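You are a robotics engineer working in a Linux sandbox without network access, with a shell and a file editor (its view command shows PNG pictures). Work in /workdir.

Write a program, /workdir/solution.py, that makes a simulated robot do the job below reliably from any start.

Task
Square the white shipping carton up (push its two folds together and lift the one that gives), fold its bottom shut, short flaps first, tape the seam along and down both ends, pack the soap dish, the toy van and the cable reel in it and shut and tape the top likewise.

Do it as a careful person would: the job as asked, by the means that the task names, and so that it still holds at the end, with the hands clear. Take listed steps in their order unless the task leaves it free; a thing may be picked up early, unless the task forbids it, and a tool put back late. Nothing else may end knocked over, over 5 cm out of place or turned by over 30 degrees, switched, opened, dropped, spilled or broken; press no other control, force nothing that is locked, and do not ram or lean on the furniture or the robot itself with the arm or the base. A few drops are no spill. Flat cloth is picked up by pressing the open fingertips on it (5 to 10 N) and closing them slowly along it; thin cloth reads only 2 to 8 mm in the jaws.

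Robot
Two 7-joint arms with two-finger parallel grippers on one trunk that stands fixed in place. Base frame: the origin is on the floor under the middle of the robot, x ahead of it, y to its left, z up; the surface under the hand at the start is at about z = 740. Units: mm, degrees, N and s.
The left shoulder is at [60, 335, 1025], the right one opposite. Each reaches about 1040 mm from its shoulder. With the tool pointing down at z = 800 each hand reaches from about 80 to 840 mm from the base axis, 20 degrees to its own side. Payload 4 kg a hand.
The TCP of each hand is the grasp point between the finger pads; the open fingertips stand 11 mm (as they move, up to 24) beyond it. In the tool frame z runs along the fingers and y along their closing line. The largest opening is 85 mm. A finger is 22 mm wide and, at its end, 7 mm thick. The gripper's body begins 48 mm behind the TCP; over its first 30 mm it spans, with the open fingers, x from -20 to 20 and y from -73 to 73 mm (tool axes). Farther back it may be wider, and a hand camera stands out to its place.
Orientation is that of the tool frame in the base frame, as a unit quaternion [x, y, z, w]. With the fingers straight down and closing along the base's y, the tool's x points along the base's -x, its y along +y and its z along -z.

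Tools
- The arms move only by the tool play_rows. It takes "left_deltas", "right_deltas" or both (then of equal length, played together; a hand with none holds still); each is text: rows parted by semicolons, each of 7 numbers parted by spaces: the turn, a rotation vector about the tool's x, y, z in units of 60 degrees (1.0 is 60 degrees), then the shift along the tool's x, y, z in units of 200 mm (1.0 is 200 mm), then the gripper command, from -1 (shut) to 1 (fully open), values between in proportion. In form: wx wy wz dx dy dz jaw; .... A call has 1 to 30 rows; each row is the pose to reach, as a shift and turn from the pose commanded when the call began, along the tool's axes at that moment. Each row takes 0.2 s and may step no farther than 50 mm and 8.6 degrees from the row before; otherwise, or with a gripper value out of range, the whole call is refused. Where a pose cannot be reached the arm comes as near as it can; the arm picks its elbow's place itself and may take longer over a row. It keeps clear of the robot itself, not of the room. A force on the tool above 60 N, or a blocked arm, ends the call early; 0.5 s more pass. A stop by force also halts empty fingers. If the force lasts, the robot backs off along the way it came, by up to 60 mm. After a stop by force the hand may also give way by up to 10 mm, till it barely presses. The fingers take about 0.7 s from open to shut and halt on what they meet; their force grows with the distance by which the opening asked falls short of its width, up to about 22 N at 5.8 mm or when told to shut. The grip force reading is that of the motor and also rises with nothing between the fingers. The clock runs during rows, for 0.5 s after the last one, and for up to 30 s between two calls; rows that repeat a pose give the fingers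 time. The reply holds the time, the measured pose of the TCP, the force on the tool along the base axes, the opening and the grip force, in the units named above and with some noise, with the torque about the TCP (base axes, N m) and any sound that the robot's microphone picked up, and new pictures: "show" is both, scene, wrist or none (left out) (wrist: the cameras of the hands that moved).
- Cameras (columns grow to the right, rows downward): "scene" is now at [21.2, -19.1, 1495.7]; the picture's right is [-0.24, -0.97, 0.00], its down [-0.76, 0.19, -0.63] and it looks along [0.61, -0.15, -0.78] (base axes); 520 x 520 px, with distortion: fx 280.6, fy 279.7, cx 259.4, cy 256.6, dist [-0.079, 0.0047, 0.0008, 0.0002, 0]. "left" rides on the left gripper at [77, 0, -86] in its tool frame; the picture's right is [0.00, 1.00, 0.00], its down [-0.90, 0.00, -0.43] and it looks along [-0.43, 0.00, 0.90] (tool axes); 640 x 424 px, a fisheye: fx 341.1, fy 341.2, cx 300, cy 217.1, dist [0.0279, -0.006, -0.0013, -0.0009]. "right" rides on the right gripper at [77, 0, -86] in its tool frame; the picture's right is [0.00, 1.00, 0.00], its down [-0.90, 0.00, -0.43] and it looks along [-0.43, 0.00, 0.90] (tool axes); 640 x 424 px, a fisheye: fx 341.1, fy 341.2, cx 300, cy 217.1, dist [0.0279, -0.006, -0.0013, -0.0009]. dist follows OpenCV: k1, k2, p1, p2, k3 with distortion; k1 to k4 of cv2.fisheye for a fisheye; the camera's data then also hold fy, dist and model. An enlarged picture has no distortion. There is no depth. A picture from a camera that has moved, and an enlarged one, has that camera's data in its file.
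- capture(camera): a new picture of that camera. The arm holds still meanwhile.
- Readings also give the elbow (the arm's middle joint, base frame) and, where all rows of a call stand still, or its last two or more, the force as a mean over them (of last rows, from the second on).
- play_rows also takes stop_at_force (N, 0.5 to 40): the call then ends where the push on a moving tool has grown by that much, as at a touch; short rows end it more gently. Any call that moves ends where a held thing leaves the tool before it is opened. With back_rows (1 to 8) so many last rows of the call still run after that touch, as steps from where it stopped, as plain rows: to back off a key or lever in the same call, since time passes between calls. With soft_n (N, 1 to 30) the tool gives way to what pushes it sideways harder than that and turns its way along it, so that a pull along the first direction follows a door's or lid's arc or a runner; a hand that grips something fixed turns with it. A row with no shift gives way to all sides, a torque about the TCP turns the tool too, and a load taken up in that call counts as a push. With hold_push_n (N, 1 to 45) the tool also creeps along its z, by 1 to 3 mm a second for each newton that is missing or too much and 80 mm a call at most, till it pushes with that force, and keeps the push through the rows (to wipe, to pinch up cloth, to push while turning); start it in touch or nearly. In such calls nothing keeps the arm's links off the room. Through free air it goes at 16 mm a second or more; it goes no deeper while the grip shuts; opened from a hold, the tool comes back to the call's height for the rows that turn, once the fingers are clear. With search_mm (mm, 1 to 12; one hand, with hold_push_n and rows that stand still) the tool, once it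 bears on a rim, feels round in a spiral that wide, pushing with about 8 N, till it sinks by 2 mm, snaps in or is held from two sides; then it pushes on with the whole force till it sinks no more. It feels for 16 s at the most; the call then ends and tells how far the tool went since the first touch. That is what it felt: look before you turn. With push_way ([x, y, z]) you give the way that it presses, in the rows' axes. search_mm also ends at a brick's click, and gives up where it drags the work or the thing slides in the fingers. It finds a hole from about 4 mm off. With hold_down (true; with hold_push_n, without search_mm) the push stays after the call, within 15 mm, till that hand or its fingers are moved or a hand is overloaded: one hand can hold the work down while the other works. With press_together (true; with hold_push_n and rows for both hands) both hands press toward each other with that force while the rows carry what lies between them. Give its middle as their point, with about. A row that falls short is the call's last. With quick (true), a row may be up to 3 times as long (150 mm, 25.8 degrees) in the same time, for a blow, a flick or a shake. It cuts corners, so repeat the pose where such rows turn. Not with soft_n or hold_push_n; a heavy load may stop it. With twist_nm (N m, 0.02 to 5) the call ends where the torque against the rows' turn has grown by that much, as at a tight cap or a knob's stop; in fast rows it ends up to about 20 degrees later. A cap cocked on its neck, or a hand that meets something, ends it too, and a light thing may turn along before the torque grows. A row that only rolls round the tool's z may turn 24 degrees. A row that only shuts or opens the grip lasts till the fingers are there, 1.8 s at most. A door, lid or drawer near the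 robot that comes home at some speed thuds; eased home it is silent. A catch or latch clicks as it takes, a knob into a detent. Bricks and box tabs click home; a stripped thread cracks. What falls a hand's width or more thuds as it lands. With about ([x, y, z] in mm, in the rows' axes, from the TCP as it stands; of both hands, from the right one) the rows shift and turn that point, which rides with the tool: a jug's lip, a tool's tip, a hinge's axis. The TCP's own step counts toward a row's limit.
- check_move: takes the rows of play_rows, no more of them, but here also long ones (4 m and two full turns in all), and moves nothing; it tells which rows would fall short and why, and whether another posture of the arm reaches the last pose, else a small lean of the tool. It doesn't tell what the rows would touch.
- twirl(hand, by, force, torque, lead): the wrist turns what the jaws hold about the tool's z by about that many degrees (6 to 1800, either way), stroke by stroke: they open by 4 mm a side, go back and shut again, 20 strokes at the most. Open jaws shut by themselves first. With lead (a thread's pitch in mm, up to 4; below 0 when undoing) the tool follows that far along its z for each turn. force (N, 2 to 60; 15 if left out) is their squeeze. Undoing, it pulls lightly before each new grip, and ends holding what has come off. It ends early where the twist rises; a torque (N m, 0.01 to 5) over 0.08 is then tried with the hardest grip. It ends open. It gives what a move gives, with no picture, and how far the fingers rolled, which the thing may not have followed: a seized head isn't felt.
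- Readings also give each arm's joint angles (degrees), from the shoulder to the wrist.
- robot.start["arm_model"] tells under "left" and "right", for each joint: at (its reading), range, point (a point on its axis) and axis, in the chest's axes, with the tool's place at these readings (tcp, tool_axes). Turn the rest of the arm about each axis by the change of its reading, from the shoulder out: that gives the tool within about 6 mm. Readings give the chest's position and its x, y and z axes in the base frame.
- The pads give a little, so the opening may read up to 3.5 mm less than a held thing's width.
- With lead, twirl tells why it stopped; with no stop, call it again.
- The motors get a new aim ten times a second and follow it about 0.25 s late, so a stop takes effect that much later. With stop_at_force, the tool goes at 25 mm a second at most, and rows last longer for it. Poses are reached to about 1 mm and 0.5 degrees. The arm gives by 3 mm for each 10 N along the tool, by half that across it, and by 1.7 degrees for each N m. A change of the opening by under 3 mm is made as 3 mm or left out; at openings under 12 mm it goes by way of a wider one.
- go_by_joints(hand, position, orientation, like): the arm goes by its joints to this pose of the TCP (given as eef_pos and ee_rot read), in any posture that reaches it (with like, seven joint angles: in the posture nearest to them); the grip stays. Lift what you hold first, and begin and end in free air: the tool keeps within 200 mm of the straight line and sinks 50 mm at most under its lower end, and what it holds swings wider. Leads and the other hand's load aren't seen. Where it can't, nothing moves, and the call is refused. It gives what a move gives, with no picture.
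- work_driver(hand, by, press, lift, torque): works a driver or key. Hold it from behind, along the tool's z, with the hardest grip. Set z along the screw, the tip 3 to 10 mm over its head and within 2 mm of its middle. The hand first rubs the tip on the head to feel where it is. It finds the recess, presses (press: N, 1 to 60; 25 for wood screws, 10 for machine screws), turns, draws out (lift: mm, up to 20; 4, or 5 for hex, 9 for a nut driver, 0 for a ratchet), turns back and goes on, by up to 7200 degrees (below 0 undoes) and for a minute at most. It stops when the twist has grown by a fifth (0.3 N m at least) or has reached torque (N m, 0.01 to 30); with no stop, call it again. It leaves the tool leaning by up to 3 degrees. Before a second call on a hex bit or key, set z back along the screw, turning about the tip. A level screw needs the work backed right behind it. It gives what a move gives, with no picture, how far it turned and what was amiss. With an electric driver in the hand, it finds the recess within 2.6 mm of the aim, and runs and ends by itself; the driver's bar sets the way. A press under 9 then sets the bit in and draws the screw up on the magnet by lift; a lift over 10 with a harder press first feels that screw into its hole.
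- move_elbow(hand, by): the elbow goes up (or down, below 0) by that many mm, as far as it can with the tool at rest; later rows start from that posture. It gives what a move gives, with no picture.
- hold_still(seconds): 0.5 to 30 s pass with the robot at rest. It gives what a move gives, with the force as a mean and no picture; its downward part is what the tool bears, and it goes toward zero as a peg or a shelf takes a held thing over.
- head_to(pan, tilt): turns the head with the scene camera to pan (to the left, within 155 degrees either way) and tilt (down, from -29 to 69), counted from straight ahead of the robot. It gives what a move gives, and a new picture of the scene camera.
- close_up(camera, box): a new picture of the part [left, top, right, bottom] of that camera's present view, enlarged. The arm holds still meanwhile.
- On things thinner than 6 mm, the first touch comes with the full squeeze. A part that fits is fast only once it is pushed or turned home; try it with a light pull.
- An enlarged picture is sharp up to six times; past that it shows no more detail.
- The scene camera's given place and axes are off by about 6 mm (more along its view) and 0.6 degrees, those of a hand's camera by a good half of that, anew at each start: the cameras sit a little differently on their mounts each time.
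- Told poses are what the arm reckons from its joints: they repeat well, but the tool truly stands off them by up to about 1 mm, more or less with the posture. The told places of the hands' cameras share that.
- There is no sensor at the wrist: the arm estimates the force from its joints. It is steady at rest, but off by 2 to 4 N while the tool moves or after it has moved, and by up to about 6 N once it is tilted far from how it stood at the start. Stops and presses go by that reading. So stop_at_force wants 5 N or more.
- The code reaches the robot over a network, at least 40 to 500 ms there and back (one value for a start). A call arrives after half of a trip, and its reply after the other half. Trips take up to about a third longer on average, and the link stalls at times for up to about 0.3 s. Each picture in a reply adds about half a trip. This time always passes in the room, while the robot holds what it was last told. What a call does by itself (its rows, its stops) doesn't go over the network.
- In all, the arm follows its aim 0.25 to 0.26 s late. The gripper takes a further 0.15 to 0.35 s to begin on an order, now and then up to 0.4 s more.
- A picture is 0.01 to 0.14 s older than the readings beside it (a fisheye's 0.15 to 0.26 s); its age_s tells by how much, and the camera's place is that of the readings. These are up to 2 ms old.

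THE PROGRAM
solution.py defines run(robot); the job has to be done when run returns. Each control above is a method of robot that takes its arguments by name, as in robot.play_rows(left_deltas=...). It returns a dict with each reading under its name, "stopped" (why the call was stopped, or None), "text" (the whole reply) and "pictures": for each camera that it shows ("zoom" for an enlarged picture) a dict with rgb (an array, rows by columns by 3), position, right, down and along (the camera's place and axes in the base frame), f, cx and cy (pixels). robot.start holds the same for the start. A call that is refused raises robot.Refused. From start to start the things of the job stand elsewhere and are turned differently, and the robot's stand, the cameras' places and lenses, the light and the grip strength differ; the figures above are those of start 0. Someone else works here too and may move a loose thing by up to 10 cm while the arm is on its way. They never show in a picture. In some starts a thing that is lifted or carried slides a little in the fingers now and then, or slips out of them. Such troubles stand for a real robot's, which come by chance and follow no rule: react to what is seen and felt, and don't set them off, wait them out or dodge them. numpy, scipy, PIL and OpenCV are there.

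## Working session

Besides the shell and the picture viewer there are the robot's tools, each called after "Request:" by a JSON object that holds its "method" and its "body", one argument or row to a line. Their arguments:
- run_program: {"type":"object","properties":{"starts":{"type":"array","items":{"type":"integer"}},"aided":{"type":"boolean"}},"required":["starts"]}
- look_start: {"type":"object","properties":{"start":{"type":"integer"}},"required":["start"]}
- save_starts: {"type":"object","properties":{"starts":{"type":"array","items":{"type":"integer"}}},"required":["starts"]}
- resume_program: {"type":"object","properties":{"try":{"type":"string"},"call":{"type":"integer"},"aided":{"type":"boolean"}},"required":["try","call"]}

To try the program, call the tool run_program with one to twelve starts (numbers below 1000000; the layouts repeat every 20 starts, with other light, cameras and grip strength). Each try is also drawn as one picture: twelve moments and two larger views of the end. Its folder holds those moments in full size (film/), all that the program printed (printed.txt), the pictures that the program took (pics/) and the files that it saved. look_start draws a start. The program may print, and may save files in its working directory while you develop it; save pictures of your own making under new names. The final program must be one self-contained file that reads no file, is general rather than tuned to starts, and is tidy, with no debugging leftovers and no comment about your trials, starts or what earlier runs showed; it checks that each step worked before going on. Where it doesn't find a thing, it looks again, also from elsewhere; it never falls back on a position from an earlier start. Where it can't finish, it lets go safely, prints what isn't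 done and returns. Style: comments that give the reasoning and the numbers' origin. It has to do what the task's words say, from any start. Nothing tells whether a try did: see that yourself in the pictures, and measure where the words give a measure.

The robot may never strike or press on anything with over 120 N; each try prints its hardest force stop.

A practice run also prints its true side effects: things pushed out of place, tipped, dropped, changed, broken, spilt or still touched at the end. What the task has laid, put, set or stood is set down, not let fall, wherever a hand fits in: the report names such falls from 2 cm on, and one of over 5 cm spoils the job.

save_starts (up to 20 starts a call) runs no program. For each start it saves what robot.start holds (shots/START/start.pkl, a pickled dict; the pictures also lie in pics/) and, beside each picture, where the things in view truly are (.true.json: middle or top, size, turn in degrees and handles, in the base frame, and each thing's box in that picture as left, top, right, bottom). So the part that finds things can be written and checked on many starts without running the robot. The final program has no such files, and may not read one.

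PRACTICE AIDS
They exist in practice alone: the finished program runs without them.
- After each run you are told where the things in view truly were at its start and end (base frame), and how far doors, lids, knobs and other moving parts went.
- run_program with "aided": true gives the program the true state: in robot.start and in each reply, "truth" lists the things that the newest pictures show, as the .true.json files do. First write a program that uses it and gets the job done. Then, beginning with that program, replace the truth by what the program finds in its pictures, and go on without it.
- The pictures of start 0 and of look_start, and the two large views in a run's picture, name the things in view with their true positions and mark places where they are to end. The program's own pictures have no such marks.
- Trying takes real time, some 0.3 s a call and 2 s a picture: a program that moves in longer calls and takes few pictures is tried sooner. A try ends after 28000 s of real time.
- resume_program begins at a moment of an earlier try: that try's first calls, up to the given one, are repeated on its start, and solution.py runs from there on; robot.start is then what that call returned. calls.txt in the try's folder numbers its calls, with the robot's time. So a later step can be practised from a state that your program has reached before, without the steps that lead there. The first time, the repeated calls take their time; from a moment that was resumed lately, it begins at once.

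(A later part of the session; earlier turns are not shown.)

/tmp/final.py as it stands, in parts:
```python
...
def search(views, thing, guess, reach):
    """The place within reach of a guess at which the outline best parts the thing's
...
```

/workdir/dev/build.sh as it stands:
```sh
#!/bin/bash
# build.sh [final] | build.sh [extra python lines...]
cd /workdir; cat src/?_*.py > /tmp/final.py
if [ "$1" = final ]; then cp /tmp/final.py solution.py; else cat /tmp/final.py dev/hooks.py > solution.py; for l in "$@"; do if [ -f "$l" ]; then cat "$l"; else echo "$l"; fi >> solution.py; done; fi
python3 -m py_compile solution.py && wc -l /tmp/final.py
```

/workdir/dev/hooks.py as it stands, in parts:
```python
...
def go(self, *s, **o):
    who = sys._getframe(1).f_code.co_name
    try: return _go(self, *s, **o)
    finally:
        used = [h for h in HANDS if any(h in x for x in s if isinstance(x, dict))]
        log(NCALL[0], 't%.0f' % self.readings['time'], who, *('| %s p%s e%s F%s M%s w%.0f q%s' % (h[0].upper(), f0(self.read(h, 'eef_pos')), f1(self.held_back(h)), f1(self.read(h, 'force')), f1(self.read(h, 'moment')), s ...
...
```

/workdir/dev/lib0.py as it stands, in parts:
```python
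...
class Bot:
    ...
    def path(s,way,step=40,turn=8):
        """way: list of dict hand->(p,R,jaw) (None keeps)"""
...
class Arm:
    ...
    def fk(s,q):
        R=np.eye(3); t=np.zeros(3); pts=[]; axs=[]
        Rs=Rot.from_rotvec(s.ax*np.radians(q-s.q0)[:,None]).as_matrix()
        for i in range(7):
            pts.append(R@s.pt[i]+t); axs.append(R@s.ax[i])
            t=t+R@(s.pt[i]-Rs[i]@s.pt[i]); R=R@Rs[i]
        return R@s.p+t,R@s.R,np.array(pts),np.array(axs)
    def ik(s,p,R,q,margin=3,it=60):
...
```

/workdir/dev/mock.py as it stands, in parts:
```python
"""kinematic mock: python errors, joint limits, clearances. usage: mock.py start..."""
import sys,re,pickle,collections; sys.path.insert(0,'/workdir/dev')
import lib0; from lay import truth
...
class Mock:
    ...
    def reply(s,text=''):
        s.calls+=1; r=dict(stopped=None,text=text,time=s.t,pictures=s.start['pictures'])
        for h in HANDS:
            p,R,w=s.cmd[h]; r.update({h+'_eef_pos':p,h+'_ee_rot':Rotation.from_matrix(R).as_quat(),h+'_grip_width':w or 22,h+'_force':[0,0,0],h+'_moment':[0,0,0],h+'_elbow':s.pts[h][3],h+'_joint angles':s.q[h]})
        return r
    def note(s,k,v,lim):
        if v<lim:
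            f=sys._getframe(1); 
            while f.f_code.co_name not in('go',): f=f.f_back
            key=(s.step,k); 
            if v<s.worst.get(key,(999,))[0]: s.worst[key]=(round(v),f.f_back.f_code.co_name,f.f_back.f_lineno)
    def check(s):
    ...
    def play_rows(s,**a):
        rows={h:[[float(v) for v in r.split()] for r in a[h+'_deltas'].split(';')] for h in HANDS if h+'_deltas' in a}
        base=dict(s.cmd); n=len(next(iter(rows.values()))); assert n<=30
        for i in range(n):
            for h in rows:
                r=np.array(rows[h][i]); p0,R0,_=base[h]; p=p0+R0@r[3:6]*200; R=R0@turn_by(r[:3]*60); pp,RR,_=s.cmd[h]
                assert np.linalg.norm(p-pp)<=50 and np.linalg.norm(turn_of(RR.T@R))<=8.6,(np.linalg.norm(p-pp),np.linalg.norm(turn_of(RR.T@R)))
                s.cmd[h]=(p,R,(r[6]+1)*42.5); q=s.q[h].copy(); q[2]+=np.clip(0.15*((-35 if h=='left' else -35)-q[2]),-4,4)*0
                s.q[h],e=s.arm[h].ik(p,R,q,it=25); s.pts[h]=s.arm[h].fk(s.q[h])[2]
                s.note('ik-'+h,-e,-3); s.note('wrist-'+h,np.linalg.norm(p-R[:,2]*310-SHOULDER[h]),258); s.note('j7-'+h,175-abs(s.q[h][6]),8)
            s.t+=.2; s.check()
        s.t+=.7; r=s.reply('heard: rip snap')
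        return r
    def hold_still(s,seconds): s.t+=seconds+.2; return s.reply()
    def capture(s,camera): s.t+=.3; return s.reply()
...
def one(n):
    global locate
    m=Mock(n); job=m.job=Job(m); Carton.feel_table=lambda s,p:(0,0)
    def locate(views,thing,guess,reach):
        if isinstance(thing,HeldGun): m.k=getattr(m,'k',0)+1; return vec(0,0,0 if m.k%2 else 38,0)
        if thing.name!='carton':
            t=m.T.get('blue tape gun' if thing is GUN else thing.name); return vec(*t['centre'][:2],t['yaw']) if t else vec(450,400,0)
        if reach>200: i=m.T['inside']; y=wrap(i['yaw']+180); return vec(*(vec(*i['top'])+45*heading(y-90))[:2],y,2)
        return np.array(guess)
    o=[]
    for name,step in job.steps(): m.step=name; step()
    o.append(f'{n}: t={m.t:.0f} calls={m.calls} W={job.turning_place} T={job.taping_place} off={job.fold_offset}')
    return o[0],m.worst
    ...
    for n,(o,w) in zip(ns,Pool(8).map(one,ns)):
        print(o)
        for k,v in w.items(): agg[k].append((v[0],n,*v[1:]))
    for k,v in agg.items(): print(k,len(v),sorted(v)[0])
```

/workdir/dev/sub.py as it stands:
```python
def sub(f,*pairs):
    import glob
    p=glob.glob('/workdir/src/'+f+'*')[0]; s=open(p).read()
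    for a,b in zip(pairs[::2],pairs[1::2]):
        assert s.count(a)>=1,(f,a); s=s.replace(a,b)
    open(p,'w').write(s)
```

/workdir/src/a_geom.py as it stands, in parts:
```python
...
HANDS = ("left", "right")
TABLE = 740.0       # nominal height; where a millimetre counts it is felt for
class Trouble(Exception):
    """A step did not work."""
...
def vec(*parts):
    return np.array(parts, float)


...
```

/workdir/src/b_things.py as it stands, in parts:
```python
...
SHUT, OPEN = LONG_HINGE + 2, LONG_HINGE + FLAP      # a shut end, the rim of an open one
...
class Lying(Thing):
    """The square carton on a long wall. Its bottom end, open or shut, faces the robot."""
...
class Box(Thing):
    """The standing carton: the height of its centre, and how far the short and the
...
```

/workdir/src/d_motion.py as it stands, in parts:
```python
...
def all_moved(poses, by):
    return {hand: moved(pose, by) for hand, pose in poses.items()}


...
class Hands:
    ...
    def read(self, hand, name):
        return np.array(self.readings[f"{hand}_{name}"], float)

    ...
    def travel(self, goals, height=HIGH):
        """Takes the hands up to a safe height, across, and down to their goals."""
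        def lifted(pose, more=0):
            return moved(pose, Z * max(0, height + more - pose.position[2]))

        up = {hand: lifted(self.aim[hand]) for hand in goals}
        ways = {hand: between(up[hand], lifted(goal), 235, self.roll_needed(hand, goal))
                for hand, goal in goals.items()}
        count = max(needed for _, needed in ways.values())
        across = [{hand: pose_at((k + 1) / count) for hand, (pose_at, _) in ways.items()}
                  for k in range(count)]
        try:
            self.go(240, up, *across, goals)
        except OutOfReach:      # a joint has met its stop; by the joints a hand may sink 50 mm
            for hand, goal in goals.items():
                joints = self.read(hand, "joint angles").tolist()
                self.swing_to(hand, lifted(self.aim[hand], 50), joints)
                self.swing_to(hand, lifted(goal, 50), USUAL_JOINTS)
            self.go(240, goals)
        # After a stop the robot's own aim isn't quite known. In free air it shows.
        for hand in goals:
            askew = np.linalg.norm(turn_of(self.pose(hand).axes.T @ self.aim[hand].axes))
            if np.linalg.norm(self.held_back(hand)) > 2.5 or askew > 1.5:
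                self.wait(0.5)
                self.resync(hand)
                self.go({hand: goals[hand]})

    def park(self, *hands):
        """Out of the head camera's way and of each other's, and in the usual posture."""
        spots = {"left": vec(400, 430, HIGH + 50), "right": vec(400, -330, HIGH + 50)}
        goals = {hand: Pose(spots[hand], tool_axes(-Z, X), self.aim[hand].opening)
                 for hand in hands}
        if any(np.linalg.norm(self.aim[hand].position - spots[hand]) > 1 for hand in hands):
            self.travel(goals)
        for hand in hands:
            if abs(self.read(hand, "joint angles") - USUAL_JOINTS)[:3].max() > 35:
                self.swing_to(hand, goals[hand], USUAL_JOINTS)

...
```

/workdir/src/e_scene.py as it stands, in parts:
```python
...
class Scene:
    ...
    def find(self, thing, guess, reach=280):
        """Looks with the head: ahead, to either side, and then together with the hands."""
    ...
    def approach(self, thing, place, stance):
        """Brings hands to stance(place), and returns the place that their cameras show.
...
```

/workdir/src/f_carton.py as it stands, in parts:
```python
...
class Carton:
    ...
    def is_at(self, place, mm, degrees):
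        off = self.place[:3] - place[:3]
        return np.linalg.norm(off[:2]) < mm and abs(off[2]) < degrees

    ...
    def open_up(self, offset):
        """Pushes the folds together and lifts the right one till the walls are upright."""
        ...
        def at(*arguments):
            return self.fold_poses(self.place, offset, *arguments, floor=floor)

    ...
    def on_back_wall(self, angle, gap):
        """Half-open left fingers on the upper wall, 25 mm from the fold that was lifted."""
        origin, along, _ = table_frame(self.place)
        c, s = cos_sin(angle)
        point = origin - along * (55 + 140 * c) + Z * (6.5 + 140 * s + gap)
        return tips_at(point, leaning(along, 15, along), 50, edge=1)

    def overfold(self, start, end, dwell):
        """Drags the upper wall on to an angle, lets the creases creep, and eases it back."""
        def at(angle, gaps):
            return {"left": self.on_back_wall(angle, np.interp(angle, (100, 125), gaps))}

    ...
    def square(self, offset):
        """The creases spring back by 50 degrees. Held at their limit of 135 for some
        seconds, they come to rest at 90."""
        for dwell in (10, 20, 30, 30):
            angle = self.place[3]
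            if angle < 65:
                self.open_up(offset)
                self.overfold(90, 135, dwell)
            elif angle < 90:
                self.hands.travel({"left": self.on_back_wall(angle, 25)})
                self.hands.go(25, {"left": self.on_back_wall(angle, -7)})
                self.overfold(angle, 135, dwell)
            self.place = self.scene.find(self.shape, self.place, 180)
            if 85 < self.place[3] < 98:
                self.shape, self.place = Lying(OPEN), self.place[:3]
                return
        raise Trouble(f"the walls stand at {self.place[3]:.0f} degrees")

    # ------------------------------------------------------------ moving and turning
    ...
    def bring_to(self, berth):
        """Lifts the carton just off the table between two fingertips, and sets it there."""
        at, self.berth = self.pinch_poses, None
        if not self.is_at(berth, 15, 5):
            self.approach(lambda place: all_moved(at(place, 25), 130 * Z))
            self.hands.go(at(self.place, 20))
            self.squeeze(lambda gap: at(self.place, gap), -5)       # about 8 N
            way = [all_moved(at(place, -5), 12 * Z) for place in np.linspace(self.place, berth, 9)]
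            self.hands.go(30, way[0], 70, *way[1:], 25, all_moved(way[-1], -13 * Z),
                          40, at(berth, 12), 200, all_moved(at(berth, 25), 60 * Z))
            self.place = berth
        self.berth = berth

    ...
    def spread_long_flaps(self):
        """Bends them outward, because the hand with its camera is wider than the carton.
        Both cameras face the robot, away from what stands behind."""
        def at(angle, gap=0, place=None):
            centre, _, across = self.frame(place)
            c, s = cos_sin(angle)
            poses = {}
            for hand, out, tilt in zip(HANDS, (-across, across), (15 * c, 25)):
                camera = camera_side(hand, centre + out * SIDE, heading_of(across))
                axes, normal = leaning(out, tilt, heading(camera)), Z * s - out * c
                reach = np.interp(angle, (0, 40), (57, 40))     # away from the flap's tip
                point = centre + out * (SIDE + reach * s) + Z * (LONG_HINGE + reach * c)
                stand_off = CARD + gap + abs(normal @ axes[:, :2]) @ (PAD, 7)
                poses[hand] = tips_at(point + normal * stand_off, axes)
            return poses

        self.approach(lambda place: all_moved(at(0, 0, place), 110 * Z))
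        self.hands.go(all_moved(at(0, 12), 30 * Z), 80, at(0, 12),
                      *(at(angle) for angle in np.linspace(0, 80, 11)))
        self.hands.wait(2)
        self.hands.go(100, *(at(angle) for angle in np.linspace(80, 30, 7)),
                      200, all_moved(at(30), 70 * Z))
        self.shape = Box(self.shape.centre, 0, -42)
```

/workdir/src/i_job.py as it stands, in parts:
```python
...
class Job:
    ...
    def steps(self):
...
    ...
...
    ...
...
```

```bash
PACKING = {DISH: Packing(54, 4, 0, (-28, -16), 90, -28),
           VAN: Packing(32, 7, 0, (28, -16), 90, 0),
           REEL: Packing(48, 6, 15, (60, 10), 205, 60)}


class Packer:
    """The right hand takes the goods into the open carton, which the left hand watches."""

    def __init__(self, hands, scene, carton):
        self.hands, self.scene, self.carton = hands, scene, carton
        self.places = {}        # where the goods were last seen
        self.taken = None       # the one that has left its place

    @staticmethod
    def holding(thing, foot, camera, opening):
        """The pose that holds a thing with the middle of its foot at a point."""
        how = PACKING[thing]
        axes = leaning(heading(camera), how.tilt, heading(camera))
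        return {"right": Pose(foot + Z * (how.tips + fingertip(how.width)), axes, opening)}

    def on_board(self, thing, place, height, opening):
        """Of the two ways round, the one that turns the camera away from the carton."""
        foot = table_frame(place)[0] + Z * (BOARD + height)
        away = heading_of(foot - self.carton.frame()[0])
        first = away if thing is REEL else away + wrap(place[2] - away, 180)
        camera = camera_side("right", foot, first)
        if thing is not REEL:
            camera = first if abs(camera - first) < 10 else first + 180
        return self.holding(thing, foot, camera, opening)

    def in_carton(self, thing, u, height, opening=0, place=None):
        how, place = PACKING[thing], self.carton.place if place is None else place
        origin, along, across = table_frame(place)
        foot = origin + along * u + across * how.spot[1] + Z * (FLOOR + height)
        return self.holding(thing, foot, place[2] + how.camera, opening)

    def pick(self, thing):
        hands, width = self.hands, PACKING[thing].width
        place = self.places[thing] = self.scene.approach(
            thing, self.places[thing], lambda place: self.on_board(thing, place, 140, width + 22))
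        hands.go(*(self.on_board(thing, place, height, width + 22) for height in (140, 45)))
        blocked = hands.go(self.on_board(thing, place, 0, width + 22), stop_at_force=10)
        if blocked or not 20 < hands.grip("right", 0) < width + 10:
            hands.grip("right", width + 22)
            raise Trouble(f"the {thing.name} was not caught")
        hands.laden.add("right")
        self.taken = thing
        hands.go(80, self.on_board(thing, place, 50, 0))

    def let_go(self):
        hands = self.hands
        hands.laden.discard("right")
        hands.grip("right", hands.pose("right").opening + 10)
        hands.go(40, {"right": moved(hands.aim["right"], 30 * Z)})

    def put_back(self):
        thing, place = self.taken, self.places[self.taken]
        self.hands.travel(self.on_board(thing, place, 50, 0))
        self.hands.go(self.on_board(thing, place, -25, 0), stop_at_force=7)
        self.let_go()
        self.taken = None

    def over_carton(self, thing, opening):
        def stance(place):
            watch = moved(self.carton.flap_poses(place, True, 0, 90)["left"], 110 * Z)
            return {"left": watch._replace(opening=85),
                    **self.in_carton(thing, PACKING[thing].spot[0], 190, opening, place)}

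        self.carton.approach(stance)

    def lower(self, thing, u):
        """Down till the thing stands. Returns how far above the floor its foot was due."""
        goal = self.in_carton(thing, u, -15)
        if not self.hands.go(goal, stop_at_force=7):
            raise Trouble(f"the {thing.name} did not meet the carton's floor")
        return self.hands.pose("right").position[2] - goal["right"].position[2] - 15

    def set_down(self, thing):
        hands, how = self.hands, PACKING[thing]
        self.over_carton(thing, 0)
        hands.go(120, self.in_carton(thing, how.spot[0], 55))
        height = self.lower(thing, how.spot[0])
        if height > 18:
            raise Trouble(f"something is in the {thing.name}'s way")
        if how.end != how.spot[0]:
            hands.go(30, *(self.in_carton(thing, u, height + 3) for u in (how.spot[0], how.end)))
            self.lower(thing, how.end)
        self.let_go()
        hands.go(150, self.in_carton(thing, how.end, 190, hands.aim["right"].opening))

    def is_inside(self, thing, view):
        """Whether 3 square centimetres of its colour show in the carton."""
        origin, along, across = table_frame(self.carton.place)
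        grid = block(range(-95, 96, 5), range(-65, 66, 5), (FLOOR + 20,)) @ [along, across, Z]
        return (view.sample(thing.colour, (origin + grid)[None]) > 0.5).sum() * 25 > 300

    def pack(self, thing):
        if self.taken is thing:     # it has slipped from the hand, into the carton or beside it
            self.over_carton(thing, 85)
            if any(self.is_inside(thing, view) for view in self.scene.views):
                return
            self.places[thing] = self.scene.find(thing, self.places[thing], 450)
        self.pick(thing)
        self.set_down(thing)
        if not any(self.is_inside(thing, view) for view in self.hands.look(*HANDS)):
            raise Trouble(f"the {thing.name} is not in the carton")


E
cat > src/i_job.py <<'E'
# ---------------------------------------------------------------- the job

class Job:
    def __init__(self, robot):
        self.hands = Hands(robot)
        self.scene = Scene(self.hands)
        self.carton = Carton(self.hands, self.scene)
        self.gun = TapeGun(self.hands, self.scene, self.carton)
        self.packer = Packer(self.hands, self.scene, self.carton)
        self.berths, self.fold_offset = {}, 0

    def survey(self):
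        """Finds the things, and bare table to work on."""
        def seen_or_found(thing, guess):
            place = locate([view], thing, guess, 280)
            return self.scene.find(thing, guess) if place is None else place

        # The guesses only centre the search: the gun is on the left, the goods on the right.
        flat = self.carton.place = self.scene.find(self.carton.shape, vec(420, 150, 90, 2))
        view, = self.hands.look("scene")
        self.gun.home = seen_or_found(GUN, vec(460, 420, 0))
        self.packer.places = {thing: seen_or_found(thing, vec(500, -250, 0)) for thing in PACKING}
        # Turning needs the wrists 260 mm from the shoulders, and the carton square to them.
        x, y = free_spot(view, flat, (455, 105), (455, 465), range(55, 136, 10), (80, 130, 150))
        self.berths["square"] = vec(x, y, 90)
        # For taping it stands aslant. Straighter, the gun's handle would meet the right arm;
        # more aslant, the left wrist would meet its shoulder. The gun needs room behind.
        x, y = free_spot(view, flat, (410, 60), range(390, 451, 10), range(40, 131, 10),
                         (100, 190, 120))
        self.berths["aslant"] = vec(x, y, np.interp(y, (60, 130), (42, 49)))
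        # The board may lie close to the right fold; the finger goes where there is room.
        origin, along, across = table_frame(flat)
        beside = origin + block(range(-295, -254, 5), range(-25, 26, 5), (0,)) @ [along, across, Z]
        self.fold_offset = min((0, 20, -20, 40, -40), key=lambda offset: clutter(
            view, flat, beside[None] + across * offset).sum())

    def steps(self):
        """Each step's name, the berth at which the carton stands for it, and its action."""
        def shut_and_tape(end):
            return [(f"fold the short {end} flaps", "square", carton.fold_short_flaps),
                    (f"fold the long {end} flaps", "aslant", carton.shut_long_flaps),
                    (f"tape the {end}", "aslant", self.gun.tape)]

        carton, turn = self.carton, self.carton.quarter_turn
        return [("find the things", None, self.survey),
                ("square the carton", None, lambda: carton.square(self.fold_offset)),
                ("stand it bottom up", "square", partial(turn, Box(OPEN, 0, 0), away=True)),
                *shut_and_tape("bottom"),
                ("lay it down", "square", partial(turn, Lying(SHUT), away=False)),
                ("stand it top up", "square", partial(turn, Box(SHUT, 0, 0), away=False)),
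                ("spread the top flaps", "square", carton.spread_long_flaps),
                *((f"pack the {thing.name}", "square", partial(self.packer.pack, thing))
                  for thing in PACKING),
                *shut_and_tape("top"),
                ("take the hands away", None, partial(self.hands.park, *HANDS))]

    def clear_up(self):
        """After a mishap: frees the hands, puts back what they still hold, and parks them."""
        hands = self.hands
        hands.laden = {hand for hand in hands.laden if hands.grip(hand, 0) > 10}
        hands.retreat()
        if "right" in hands.laden:
            self.packer.put_back()
        hands.park("right")
        if "left" in hands.laden:
            self.gun.put_back()
        hands.park("left")

    def attempt(self, berth, action):
        """Tries a step up to five times. Returns the last trouble, or None if it worked."""
        carton, last = self.carton, None
        for _ in range(5):
            try:
                if last:
                    self.clear_up()
                    if carton.place is not None:
                        carton.place = self.scene.find(carton.shape, carton.place, 180)
                if berth:
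                    carton.bring_to(self.berths[berth])
                action()
                return None
            except Trouble as trouble:
                print(f"Trouble: {trouble}")
                last = trouble
        return last


def run(robot):
    job = Job(robot)
    steps = job.steps()
    for number, (_, berth, action) in enumerate(steps):
        if job.attempt(berth, action):
            with suppress(Trouble):
                job.clear_up()
            print("Not done: " + "; ".join(name for name, _, _ in steps[number:]) + ".")
            return
    print("The carton is packed, and shut and taped at both ends.")
E
python3 - <<'E'
import sys; sys.path.insert(0,'/workdir/dev')
from sub import sub
sub('a','''from collections import namedtuple
''','''from collections import namedtuple
from contextlib import suppress
from functools import partial
''')
sub('g','''        def taped(view, us, zs):
            centre, along, across = carton.frame(refine([view], carton.shape, carton.place)[0])
            points = centre + block(us, (-10, 0, 10), SHUT + vec(*zs)) @ [along, across, Z]
            seen = view.sample("brown", points.reshape(len(us), 3, len(zs), 3).reshape(-1, len(zs), 3))
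            return (seen > 0.5).reshape(len(us), 3, len(zs)).any(axis=1)
''','''        def taped(view, us, zs):
            """A fit to that one view takes out the error of its camera."""
            centre, along, across = carton.frame(refine([view], carton.shape, carton.place)[0])
            line = centre + block(us, (0,), SHUT + vec(*zs)) @ [along, across, Z]
            return (view.sample("brown", line + block((0,), (-10, 0, 10), (0,))[:, None]
                                @ [along, across, Z]) > 0.5).any(axis=0)
''')
sub('g','''            line = centre + block(us, (0,), SHUT + vec(*zs)) @ [along, across, Z]
            return (view.sample("brown", line + block((0,), (-10, 0, 10), (0,))[:, None]
                                @ [along, across, Z]) > 0.5).any(axis=0)
''','''            lines = [centre + block(us, (aside,), SHUT + vec(*zs)) @ [along, across, Z]
                     for aside in (-10, 0, 10)]
            return (view.sample("brown", np.array(lines)) > 0.5).any(axis=0)
''')
E
cat > dev/hooks.py <<'E'


# ================= DEV HOOKS =================
import pickle, base64, time, traceback, sys
np.set_printoptions(precision=1, suppress=True, linewidth=200)
LOG = open('log.txt', 'a')
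TRUTH = {}
def log(*a):
    print(*a, file=LOG); LOG.flush()
def say(*a):
    print(*a); log(*a)
def f0(v): return '[' + ' '.join('%.0f' % x for x in v) + ']'
def f1(v): return '[' + ' '.join('%.1f' % x for x in v) + ']'
_call = Hands.call
NCALL = [0]; HH = []
def call(self, control, **a):
    if not HH: HH.append(self)
    r = _call(self, control, **a); NCALL[0] += 1
    t = r.get('truth')
    if t:
        for th in (t['things'] if isinstance(t, dict) else t): TRUTH[th['name'].replace('white shipping carton ', '')] = th
    extra = [l for l in r['text'].split('\n') if not l.startswith(('time', 'left_', 'right_', 'chest', 'head')) and 'joints allow' not in l and 'stops so far' not in l and 'picture' not in l]
    if extra and control != 'capture': log('   TEXT', NCALL[0], ' / '.join(extra)[:260])
    if control == 'go_by_joints': h = a['hand']; log(NCALL[0], 't%.0f' % r['time'], 'JOINTS', h, f0(self.read(h, 'eef_pos')), f0(self.read(h, 'joint angles')))
    return r
Hands.call = call
_go = Hands.go
def go(self, *s, **o):
    who = sys._getframe(1).f_code.co_name
    try: return _go(self, *s, **o)
    finally:
        used = [h for h in HANDS if any(h in x for x in s if isinstance(x, dict))]
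        log(NCALL[0], 't%.0f' % self.readings['time'], who, *('| %s p%s e%s F%s M%s w%.0f q%s' % (h[0].upper(), f0(self.read(h, 'eef_pos')), f1(self.held_back(h)), f1(self.read(h, 'force')), f1(self.read(h, 'moment')), self.read(h, 'grip_width'), f0(self.read(h, 'joint angles'))) for h in used))
Hands.go = go
def true_place(thing):
    if isinstance(thing, HeldGun):
        t = TRUTH.get('blue tape gun'); log('  GUN', t and {k: t[k] for k in ('centre', 'yaw', 'tilt', 'handles') if k in t}, 'model centre', f1(thing.points(vec(0, 0, 0), 38)), f1(thing.points(vec(0, 0, 0), 0))); return None
    if thing.name == 'carton':
        i = TRUTH.get('inside')
        if not i: return None
        yaw = i['yaw'] + 180; top = vec(*i['top'])
        if isinstance(thing, (Tube, Lying)):
            return vec(*(top + 45 * heading(yaw - 90))[:2], wrap(yaw), TRUTH.get('left wall', {}).get('now', 0))
        yaw = wrap(yaw - 70, 180) + 70; th = TRUTH.get('left wall', {}).get('now', 90)
        return vec(*(top - 72 * cos_sin(th)[0] * heading(yaw))[:2], yaw)
    t = TRUTH.get('blue tape gun' if thing is GUN else thing.name)
    return vec(*t['centre'][:2], t['yaw']) if t else None
def shape_key(s): return ('Tube',) if isinstance(s, Tube) else ('Lying', s.shape[0][:, 1].max()) if isinstance(s, Lying) else ('Box', s.centre, s.short, s.long) if isinstance(s, Box) else (s.name,)
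_fit = fit; NLOC = [0]
def fit(views, thing, guess, reach):
    place, share = _fit(views, thing, guess, reach); t = true_place(thing); NLOC[0] += 1
    log('  LOC', NLOC[0], *shape_key(thing), len(views), 'guess', f0(guess), 'seen', f1(place), '%.2f' % share, *(('err', f1(place[:len(t)] - t[:len(place)])) if t is not None else ()))
    pickle.dump(dict(pics=[v.camera for v in views], thing=shape_key(thing), guess=guess, reach=reach, true=t, truth=dict(TRUTH)), open('loc%03d.pkl' % NLOC[0], 'wb'))
    return place, share
_init = Trouble.__init__
def tinit(self, *a):
    _init(self, *a); log('!! TROUBLE', NCALL[0], *(f'{f.name}:{f.lineno}' for f in traceback.extract_stack()[-5:-1] if f.name != 'call'), str(a[0])[:250])
Trouble.__init__ = tinit
def state(job):
    c = job.carton
    return dict(aim={h: tuple(p) for h, p in job.hands.aim.items()}, laden=job.hands.laden, place=c.place, shape=shape_key(c.shape), home=job.gun.home, berths=job.berths, off=job.fold_offset, goods={t.name: p for t, p in job.packer.places.items()})
def restore(job, d):
    job.hands.aim = {h: Pose(*p) for h, p in d['aim'].items()}; job.hands.laden = d['laden']; job.carton.place = d['place']
    job.carton.shape = globals()[d['shape'][0]](*d['shape'][1:]); job.gun.home = d['home']; job.berths = d['berths']; job.fold_offset = d['off']
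    job.packer.places = {t: d['goods'][t.name] for t in PACKING}
def summary(job):
    if not TRUTH: return ''
    TRUTH.clear(); job.hands.call('capture', camera='scene'); o = ''
    for k, t in sorted(TRUTH.items()):
        if 'now' in t and abs(t['now']) > 3 and k not in ('right wall', 'back wall'): o += '%s=%.0f ' % (''.join(w[0] for w in k.split()), t['now'])
    t = true_place(job.carton.shape)
    if t is not None and job.carton.place is not None: o += 'err' + f0(job.carton.place[:3] - t[:3])
    return o
def run(robot):
    job = Job(robot); steps = job.steps(); first = 0
    if RESUME:
        first, d = pickle.loads(base64.b64decode(RESUME)); restore(job, d)
    if CUSTOM: steps = CUSTOM(job, steps)
    for number, (name, berth, step) in enumerate(steps):
        if number < first: continue
        if number >= STOP: break
        log('==', number, name)
        try: bad = job.attempt(berth, step)
        except Exception: bad = 'python'; say(traceback.format_exc()[-600:])
        if bad:
            say('FAIL', number, name); log(summary(job))
            with suppress(Trouble): job.clear_up()
            return
        s = summary(job); log('-- done', number, 'call', NCALL[0], 't%.0f' % job.hands.readings['time'], s)
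        pickle.dump((number + 1, state(job), job.hands.readings['time']), open('state%02d.pkl' % (number + 1), 'wb'))
    say('END t%.0f' % job.hands.readings['time'])
RESUME = None; STOP = 99; CUSTOM = None
E
dev/build.sh; awk 'length>100{print FILENAME": "FNR}' src/*.py
```

```text
1372 /tmp/final.py
```

```bash
cd /workdir; python3 - <<'E'
import sys; sys.path.insert(0,'/workdir/dev')
from sub import sub
sub('d','''        if any(np.linalg.norm(self.aim[hand].position - spots[hand]) > 1 for hand in hands):
            self.travel(goals)
''','''        self.travel(goals)
''',
'''        up = {hand: lifted(self.aim[hand]) for hand in goals}
''','''        if all(np.linalg.norm(goal.position - self.aim[hand].position) < 30
               for hand, goal in goals.items()):
            height = TABLE
        up = {hand: lifted(self.aim[hand]) for hand in goals}
''')
sub('f','''        at, self.berth = self.pinch_poses, None
        if not self.is_at(berth, 15, 5):
            self.approach(lambda place: all_moved(at(place, 25), 130 * Z))
            self.hands.go(at(self.place, 20))
''','''        if self.berth is berth:
            return
        at, self.berth = self.pinch_poses, None
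        self.approach(lambda place: all_moved(at(place, 25), 130 * Z))
        if not self.is_at(berth, 12, 4):
            self.hands.go(at(self.place, 20))
''',
'''        for dwell in (10, 20, 30, 30):
            angle = self.place[3]
            if angle < 65:
                self.open_up(offset)
                self.overfold(90, 135, dwell)
            elif angle < 90:
                self.hands.travel({"left": self.on_back_wall(angle, 25)})
                self.hands.go(25, {"left": self.on_back_wall(angle, -7)})
                self.overfold(angle, 135, dwell)
            self.place = self.scene.find(self.shape, self.place, 180)
            if 85 < self.place[3] < 98:
                self.shape, self.place = Lying(OPEN), self.place[:3]
                return
        raise Trouble(f"the walls stand at {self.place[3]:.0f} degrees")
''','''        for dwell in (10, 20, 30, None):
            self.place = self.scene.find(self.shape, self.place, 180)
            angle = self.place[3]
            if 85 < angle < 100:
                self.shape, self.place = Lying(OPEN), self.place[:3]
                return
            if dwell and angle < 65:
                self.open_up(offset)
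                self.overfold(90, 135, dwell)
            elif dwell and angle < 90:
                self.hands.travel({"left": self.on_back_wall(angle, 25)})
                self.hands.go(25, {"left": self.on_back_wall(angle, -7)})
                self.overfold(angle, 135, dwell)
        raise Trouble(f"the walls stand at {angle:.0f} degrees")
''',
'''        self.shape = Box(self.shape.centre, 0, -42)
''','''        self.shape = Box(self.shape.centre, 0, -40)
        self.hands.park("left")
''')
sub('i','''        hands = self.hands
        hands.laden = {''','''        hands, self.carton.berth = self.hands, None
        hands.laden = {''',
'''        carton, last = self.carton, None
        for _ in range(5):
            try:
                if last:
                    self.clear_up()
                    if carton.place is not None:
                        carton.place = self.scene.find(carton.shape, carton.place, 180)
                if berth:
                    carton.bring_to(self.berths[berth])
                action()
                return None
            except Trouble as trouble:
                print(f"Trouble: {trouble}")
                last = trouble
        return last
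''','''        for failures in range(5):
            try:
                if failures:
                    self.clear_up()
                if berth:
                    self.carton.bring_to(self.berths[berth])
                action()
                return True
            except Trouble as trouble:
                print(f"Trouble: {trouble}")
        return False
''',
'''Returns the last trouble, or None if it worked.''','''Returns whether it worked.''',
'''        if job.attempt(berth, action):''','''        if not job.attempt(berth, action):''')
s=open('dev/hooks.py').read().replace("bad = job.attempt(berth, step)","bad = not job.attempt(berth, step)").replace("job.berths = d['berths'];","job.berths = d['berths']; job.carton.berth = job.berths.get(d.get('berth'));").replace("berths=job.berths,","berths=job.berths, berth=next((k for k, b in job.berths.items() if b is c.berth), None),")
open('dev/hooks.py','w').write(s)
s=open('dev/mock.py').read()
s=s.replace("    def hold_still(s","""    def go_by_joints(s,hand,position,orientation,like):
        R=Rotation.from_quat(orientation).as_matrix(); s.cmd[hand]=(np.array(position),R,s.cmd[hand][2]); s.q[hand],e=s.arm[hand].ik(np.array(position),R,np.array(like,float),it=100); s.pts[hand]=s.arm[hand].fk(s.q[hand])[2]; return s.reply()
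    def hold_still(s""")
s=s.replace("    global locate\n","    global locate,fit\n    fit=lambda views,shape,place,reach:(place,0 if shape is job.carton.shape else 1)\n")
s=s.replace("if reach>200:","if isinstance(thing,Tube) and guess[3]==2 and reach>200:")
s=s.replace("    for name,step in job.steps(): m.step=name; step()","""    for name,berth,step in job.steps():
        m.step='move '+name
        if berth: job.carton.bring_to(job.berths[berth])
        m.step=name+(' turn' if 'stand' in name or 'lay it' in name else ''); step()""")
s=s.replace("W={job.turning_place} T={job.taping_place}","{job.berths}")
s=s.replace("r=s.reply('heard: rip snap')\n","r=s.reply('heard: rip'+(' snap' if sys._getframe(3).f_code.co_name=='cut' else ''))\n        if 'stop_at_force' in a and sys._getframe(3).f_code.co_name=='lower': r['stopped']='as much as was asked'\n")
open('dev/mock.py','w').write(s)
E
dev/build.sh; time python3 dev/mock.py 2>&1 | tail -70
```

```text
1373 /tmp/final.py
0: t=675 calls=330 {'square': array([455., 105.,  90.]), 'aslant': array([420.,  60.,  42.])} off=40
1: t=673 calls=333 {'square': array([455., 105.,  90.]), 'aslant': array([410.,  60.,  42.])} off=40
2: t=674 calls=334 {'square': array([455., 105.,  90.]), 'aslant': array([410.,  60.,  42.])} off=20
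3: t=672 calls=333 {'square': array([455., 115.,  90.]), 'aslant': array([410.,  80.,  44.])} off=0
4: t=658 calls=329 {'square': array([455., 105.,  90.]), 'aslant': array([410.,  60.,  42.])} off=0
5: t=665 calls=333 {'square': array([455., 105.,  90.]), 'aslant': array([420.,  80.,  44.])} off=0
6: t=662 calls=332 {'square': array([455., 105.,  90.]), 'aslant': array([390.,  60.,  42.])} off=0
7: t=676 calls=333 {'square': array([455., 105.,  90.]), 'aslant': array([410.,  60.,  42.])} off=0
8: t=677 calls=331 {'square': array([455., 105.,  90.]), 'aslant': array([410.,  60.,  42.])} off=0
9: t=659 calls=331 {'square': array([455., 105.,  90.]), 'aslant': array([410.,  60.,  42.])} off=0
10: t=669 calls=332 {'square': array([455.,  55.,  90.]), 'aslant': array([410.,  60.,  42.])} off=20
11: t=671 calls=334 {'square': array([455., 105.,  90.]), 'aslant': array([410.,  60.,  42.])} off=0
12: t=663 calls=329 {'square': array([455., 115.,  90.]), 'aslant': array([410.,  90.,  45.])} off=0
13: t=696 calls=336 {'square': array([455.,  95.,  90.]), 'aslant': array([410.,  60.,  42.])} off=0
14: t=671 calls=333 {'square': array([455., 115.,  90.]), 'aslant': array([410.,  90.,  45.])} off=0
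15: t=676 calls=331 {'square': array([455., 105.,  90.]), 'aslant': array([410.,  60.,  42.])} off=0
16: t=664 calls=332 {'square': array([455., 105.,  90.]), 'aslant': array([390.,  60.,  42.])} off=-40
17: t=653 calls=328 {'square': array([455., 135.,  90.]), 'aslant': array([410., 110.,  47.])} off=0
18: t=690 calls=336 {'square': array([455., 105.,  90.]), 'aslant': array([410.,  60.,  42.])} off=0
19: t=689 calls=336 {'square': array([455., 105.,  90.]), 'aslant': array([400.,  60.,  42.])} off=0
('stand it bottom up turn', 'wrist-right') 19 (251, 10, 'roll_over', 783)
('fold the short bottom flaps', 'armarm') 20 (2, 0, 'fold_short_flaps', 842)
('fold the short bottom flaps', 'carton') 20 (2, 0, 'fold_short_flaps', 844)
('tape the bottom', 'gun-fingers') 20 (-14, 6, 'seat', 1008)
('tape the bottom', 'armarm') 20 (1, 0, 'hold_down', 1047)
('tape the bottom', 'carton') 20 (-5, 0, 'hold_down', 1047)
('lay it down turn', 'wrist-right') 16 (253, 10, 'roll_over', 790)
('pack the soap dish', 'carton') 20 (-5, 0, 'grip', 486)
('pack the toy van', 'carton') 20 (-1, 0, 'grip', 486)
('pack the cable reel', 'j7-right') 12 (3, 0, 'travel', 520)
('pack the cable reel', 'ik-right') 12 (-467, 14, 'set_down', 1253)
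('pack the cable reel', 'carton') 20 (5, 0, 'lower', 1246)
('fold the short top flaps', 'armarm') 20 (2, 0, 'fold_short_flaps', 842)
('tape the top', 'gun-fingers') 20 (-14, 0, 'seat', 1008)
('tape the top', 'armarm') 20 (1, 0, 'hold_down', 1047)
('tape the top', 'carton') 20 (-5, 0, 'hold_down', 1047)
('tape the top', 'ik-left') 12 (-384, 7, 'travel', 520)
('tape the bottom', 'j7-left') 16 (3, 1, 'fetch', 976)
('pack the soap dish', 'j7-right') 12 (3, 1, 'travel', 520)
('pack the soap dish', 'ik-right') 10 (-541, 3, 'grip', 486)
('pack the toy van', 'j7-right') 10 (3, 1, 'pick', 1214)
('tape the top', 'j7-left') 18 (3, 1, 'fetch', 977)
('square the carton', 'wrist-left') 1 (244, 2, 'open_up', 697)
('square the carton', 'ik-left') 1 (-6, 2, 'open_up', 687)
('square the carton', 'j7-left') 1 (3, 2, 'open_up', 684)
('square the carton', 'armarm') 17 (12, 3, 'open_up', 697)
('tape the bottom', 'leaflet') 1 (-4, 2, 'travel', 520)
('tape the bottom', 'ik-left') 5 (-11, 2, 'put_back', 1017)
('stand it top up turn', 'leaflet') 4 (13, 12, 'squeeze', 748)
('tape the top', 'leaflet') 2 (-4, 2, 'travel', 520)
('tape the top', 'gun-ownarm') 5 (-49, 16, 'travel', 520)
('pack the toy van', 'ik-right') 8 (-408, 3, 'pick', 1214)
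('lay it down turn', 'j7-right') 1 (3, 6, 'roll_over', 790)
('lay it down turn', 'ik-right') 1 (-42, 6, 'roll_over', 790)
('stand it top up turn', 'j7-right') 1 (3, 6, 'roll_over', 790)
('stand it top up turn', 'ik-right') 1 (-44, 6, 'roll_over', 790)
('spread the top flaps', 'j7-right') 1 (3, 6, 'spread_long_flaps', 894)
('stand it bottom up turn', 'j7-left') 1 (6, 7, 'roll_over', 783)
('stand it top up turn', 'wrist-right') 1 (256, 10, 'roll_over', 790)
real	0m58.056s
user	1m53.319s
sys	0m1.279s
```

```bash
cd /workdir; python3 - <<'E'
s=open('dev/mock.py').read()
s=s.replace("s.worst[key]=(round(v),f.f_back.f_code.co_name,f.f_back.f_lineno)","s.worst[key]=(round(v),f.f_back.f_code.co_name,f.f_back.f_back.f_code.co_name,f.f_back.f_back.f_back.f_code.co_name,*(str(s.cmd[h][0])+str(s.q[h]) for h in HANDS if h in k or 'right' not in k and h=='left'))")
s=s.replace("print(k,len(v),sorted(v)[0])","""
        if re.search(os.environ.get('K','.'),k[1]): print(k,len(v),*sorted(v)[:int(os.environ.get('N',1))],sep='\\n     ' if 'N' in os.environ else ' ')""").replace("import sys,re,","import os,sys,re,").replace("        print(o)\n","")
open('dev/mock.py','w').write(s)
E
K='leaflet|ik-' N=3 python3 dev/mock.py 2>&1 | cut -c1-200
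```

```text
('pack the cable reel', 'ik-right')
     12
     (-467, 14, 'set_down', 'pack', 'one', '[445. 175. 829.][ 105.   74.   90.  102.   96.  -99. -172.]')
     (-454, 12, 'set_down', 'pack', 'one', '[445. 175. 919.][ 110.   57.   92.  106.   94.  -84. -172.]')
     (-453, 8, 'set_down', 'pack', 'one', '[445. 165. 829.][ 103.   84.  103.  103.   87. -114. -172.]')
('tape the top', 'ik-left')
     12
     (-384, 7, 'travel', 'put_back', 'tape', '[ 500.  479. 1170.][  -9.   56.  172.  142.  167. -114. -172.]')
     (-334, 2, 'travel', 'put_back', 'tape', '[ 456.  383. 1170.][  -4.   54.  172.  142.  172. -114. -172.]')
     (-334, 6, 'travel', 'put_back', 'tape', '[ 456.  383. 1170.][  -4.   54.  172.  142.  172. -114. -172.]')
('pack the soap dish', 'ik-right')
     10
     (-541, 3, 'grip', 'pick', 'pack', '[ 691. -145.  773.][  74.   99.  106.   93.   88. -114. -172.]')
     (-331, 7, 'travel', 'approach', 'pick', '[ 660. -284. 1050.][  32.   66.  122.  124.  101. -114. -172.]')
     (-330, 11, 'grip', 'pick', 'pack', '[ 596. -184.  773.][  70.   88.   94.  104.   96.  -99. -172.]')
('square the carton', 'ik-left')
     1
     (-6, 2, 'open_up', 'square', '<lambda>', '[323. 230. 767.][ -25.   40.  -33.  142.   72.    1. -172.]')
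('tape the bottom', 'leaflet')
     1
     (-4, 2, 'travel', 'put_back', 'tape', '[456. 383. 908.][ 163.  -22.  172.  108.    3.   51. -172.]')
('tape the bottom', 'ik-left')
     5
     (-11, 2, 'put_back', 'tape', 'one', '[410. 383. 772.][ 159.  -34.  172.  124.    7.   22. -172.]')
     (-11, 6, 'put_back', 'tape', 'one', '[410. 383. 772.][ 159.  -34.  172.  124.    7.   22. -172.]')
     (-9, 16, 'put_back', 'tape', 'one', '[381. 360. 772.][ 162.  -32.  172.  130.    9.   18. -172.]')
('stand it top up turn', 'leaflet')
     4
     (13, 12, 'squeeze', 'roll_over', 'quarter_turn', '[482. 237. 834.][-35.  77. -46.  70.  -6.  87.  67.]')
     (14, 4, 'squeeze', 'roll_over', 'quarter_turn', '[482. 245. 834.][-35.  77. -46.  70.  -5.  88.  67.]')
     (16, 16, 'squeeze', 'roll_over', 'quarter_turn', '[482. 245. 834.][-35.  77. -47.  70.  -5.  88.  67.]')
('tape the top', 'leaflet')
     2
     (-4, 2, 'travel', 'put_back', 'tape', '[456. 383. 908.][  -3.   77.  172.  142.  172. -114. -172.]')
     (7, 4, 'roll', 'lay_strip', 'tape', '[613. 236. 936.][123. -94.  84.  86.  31.  57.   6.]')
('pack the toy van', 'ik-right')
     8
     (-408, 3, 'pick', 'pack', 'one', '[ 607. -135.  779.][  72.   95.  105.  112.   87. -114. -172.]')
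     (-300, 13, 'travel', 'approach', 'pick', '[ 550. -333. 1050.][  24.   63.  136.  140.  122. -114. -172.]')
     (-296, 18, 'grip', 'pick', 'pack', '[ 607. -297.  779.][  55.   98.  108.  103.   89. -114. -172.]')
('lay it down turn', 'ik-right')
     1
     (-42, 6, 'roll_over', 'quarter_turn', 'one', '[434. -48. 840.][-115.  -80.  -97.  139. -131.  114.  172.]')
('stand it top up turn', 'ik-right')
     1
     (-44, 6, 'roll_over', 'quarter_turn', 'one', '[434. -48. 820.][-115.  -83. -100.  139. -135.  114.  172.]')
```

```bash
cd /workdir; for s in 0 2 6 12 13 17; do echo S$s; sed -n '/== 7 /,/-- done 7/p' runs/040_start$s/log.txt | grep -E "^[0-9]+ t[0-9]+ (travel|fetch|put_back|lay_strip) \| L" | sed -E 's/ e\[.*w[0-9]+//; s/^[0-9]+ t[0-9]+ //' | awk '{k=$1; if (k!="lay_strip" || p!="lay_strip") print; p=k}' | sed -n '1p;3p;5p;6p;7p;8p;9p;10p;11p;12p;13p' | paste - - - ; done | cut -c1-220
```

```text
S0
travel | L p[480 343 962] q[-31 26 -42 97 19 64 152]	fetch | L p[479 332 772] q[-20 43 -29 111 35 35 137]	travel | L p[380 120 1149] q[23 10 -13 77 2 94 -140]
travel | L p[276 -76 1161] q[32 -10 -41 115 41 31 -52]	lay_strip | L p[285 -80 1049] q[29 9 -59 128 88 44 -103]	travel | L p[522 339 906] q[135 -55 99 97 55 79 124]
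put_back | L p[479 331 773] q[136 -63 110 113 70 63 109]	put_back | L p[480 331 892] q[132 -53 98 107 55 74 118]	
S2
travel | L p[386 545 962] q[-41 17 -10 103 3 60 -157]	fetch | L p[374 513 816] q[-34 29 -4 120 3 31 -159]	fetch | L p[373 513 922] q[-29 16 2 112 -1 52 -155]
travel | L p[379 122 1150] q[8 11 -32 76 6 94 -144]	travel | L p[379 122 1150] q[9 11 -31 77 6 94 -144]	travel | L p[264 -74 1163] q[18 -13 -52 112 26 34 -38]
travel | L p[267 -76 1162] q[18 -12 -53 111 27 35 -38]	lay_strip | L p[266 -72 1050] q[-23 -17 -91 125 42 16 -61]	travel | L p[424 521 916] q[133 -23 158 105 11 53 -167]
put_back | L p[374 515 777] q[135 -35 165 124 21 23 -174]	put_back | L p[374 514 895] q[128 -20 157 116 11 46 -165]	
S6
travel | L p[417 342 962] q[-13 13 -13 109 4 58 -176]	fetch | L p[412 342 772] q[2 34 6 125 -9 22 -163]	travel | L p[380 120 1150] q[34 9 1 77 -0 93 -138]
travel | L p[380 120 1150] q[34 9 1 77 -0 93 -138]	travel | L p[267 -75 1160] q[48 -8 -30 114 45 37 -56]	lay_strip | L p[269 -79 1048] q[50 6 -39 127 81 42 -100]
travel | L p[458 339 910] q[165 -21 167 108 6 50 -175]	travel | L p[457 336 909] q[166 -22 167 108 6 51 -176]	put_back | L p[412 341 774] q[171 -34 175 125 8 22 -176]
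put_back | L p[411 341 893] q[162 -18 165 118 7 45 -175]		
S12
travel | L p[382 458 962] q[-16 11 7 111 -1 58 -162]	fetch | L p[376 448 772] q[-16 33 7 127 -11 20 -153]	travel | L p[379 120 1150] q[24 10 -12 77 2 93 -140]
travel | L p[381 121 1150] q[23 10 -12 77 2 94 -140]	travel | L p[275 -53 1163] q[34 -13 -38 116 37 34 -49]	lay_strip | L p[268 -64 1050] q[28 6 -62 128 81 44 -101]
travel | L p[420 453 907] q[137 -21 154 112 12 50 -175]	put_back | L p[374 449 773] q[148 -33 171 127 15 20 -176]	put_back | L p[374 449 892] q[140 -17 161 121 8 44 -169]
S13
travel | L p[412 299 962] q[-26 15 -38 109 11 59 170]	fetch | L p[416 308 772] q[-13 37 -23 123 32 26 152]	travel | L p[379 122 1150] q[15 11 -23 76 4 94 -142]
travel | L p[380 120 1150] q[16 11 -23 76 4 94 -142]	travel | L p[266 -75 1162] q[25 -11 -47 113 33 33 -44]	lay_strip | L p[267 -74 1163] q[25 -11 -47 113 32 34 -43]
S17
travel | L p[412 522 961] q[-24 17 6 102 -2 60 -142]	fetch | L p[412 518 771] q[-26 37 4 116 -6 27 -138]	travel | L p[378 120 1149] q[14 11 -25 77 5 94 -143]
travel | L p[380 120 1150] q[14 11 -25 76 4 94 -143]	travel | L p[279 -38 1162] q[24 -16 -44 115 28 34 -42]	lay_strip | L p[285 -49 1050] q[-21 -18 -87 128 52 16 -72]
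travel | L p[458 511 910] q[133 -28 152 101 15 55 -159]	put_back | L p[411 517 774] q[135 -38 161 117 25 28 -164]	put_back | L p[411 517 893] q[129 -25 154 110 15 49 -155]
```

```bash
cd /workdir; python3 - <<'E'
import sys; sys.path.insert(0,'/workdir/dev')
from sub import sub
sub('d','USUAL_JOINTS = (-45, 8, -45, 92, 6, 84, 0)','USUAL_JOINTS = (-38, 8, -32, 92, 4, 84, 0)','vec(2, 1.1, 1.3)     # above it, a little out','vec(2.5, 1.15, 1.3)      # above it, a little out','[:3].max() > 35','[:3].max() > 30')
sub('i','(100, 190, 120)','(100, 200, 120)')
E
dev/build.sh
```

```text
1373 /tmp/final.py
```

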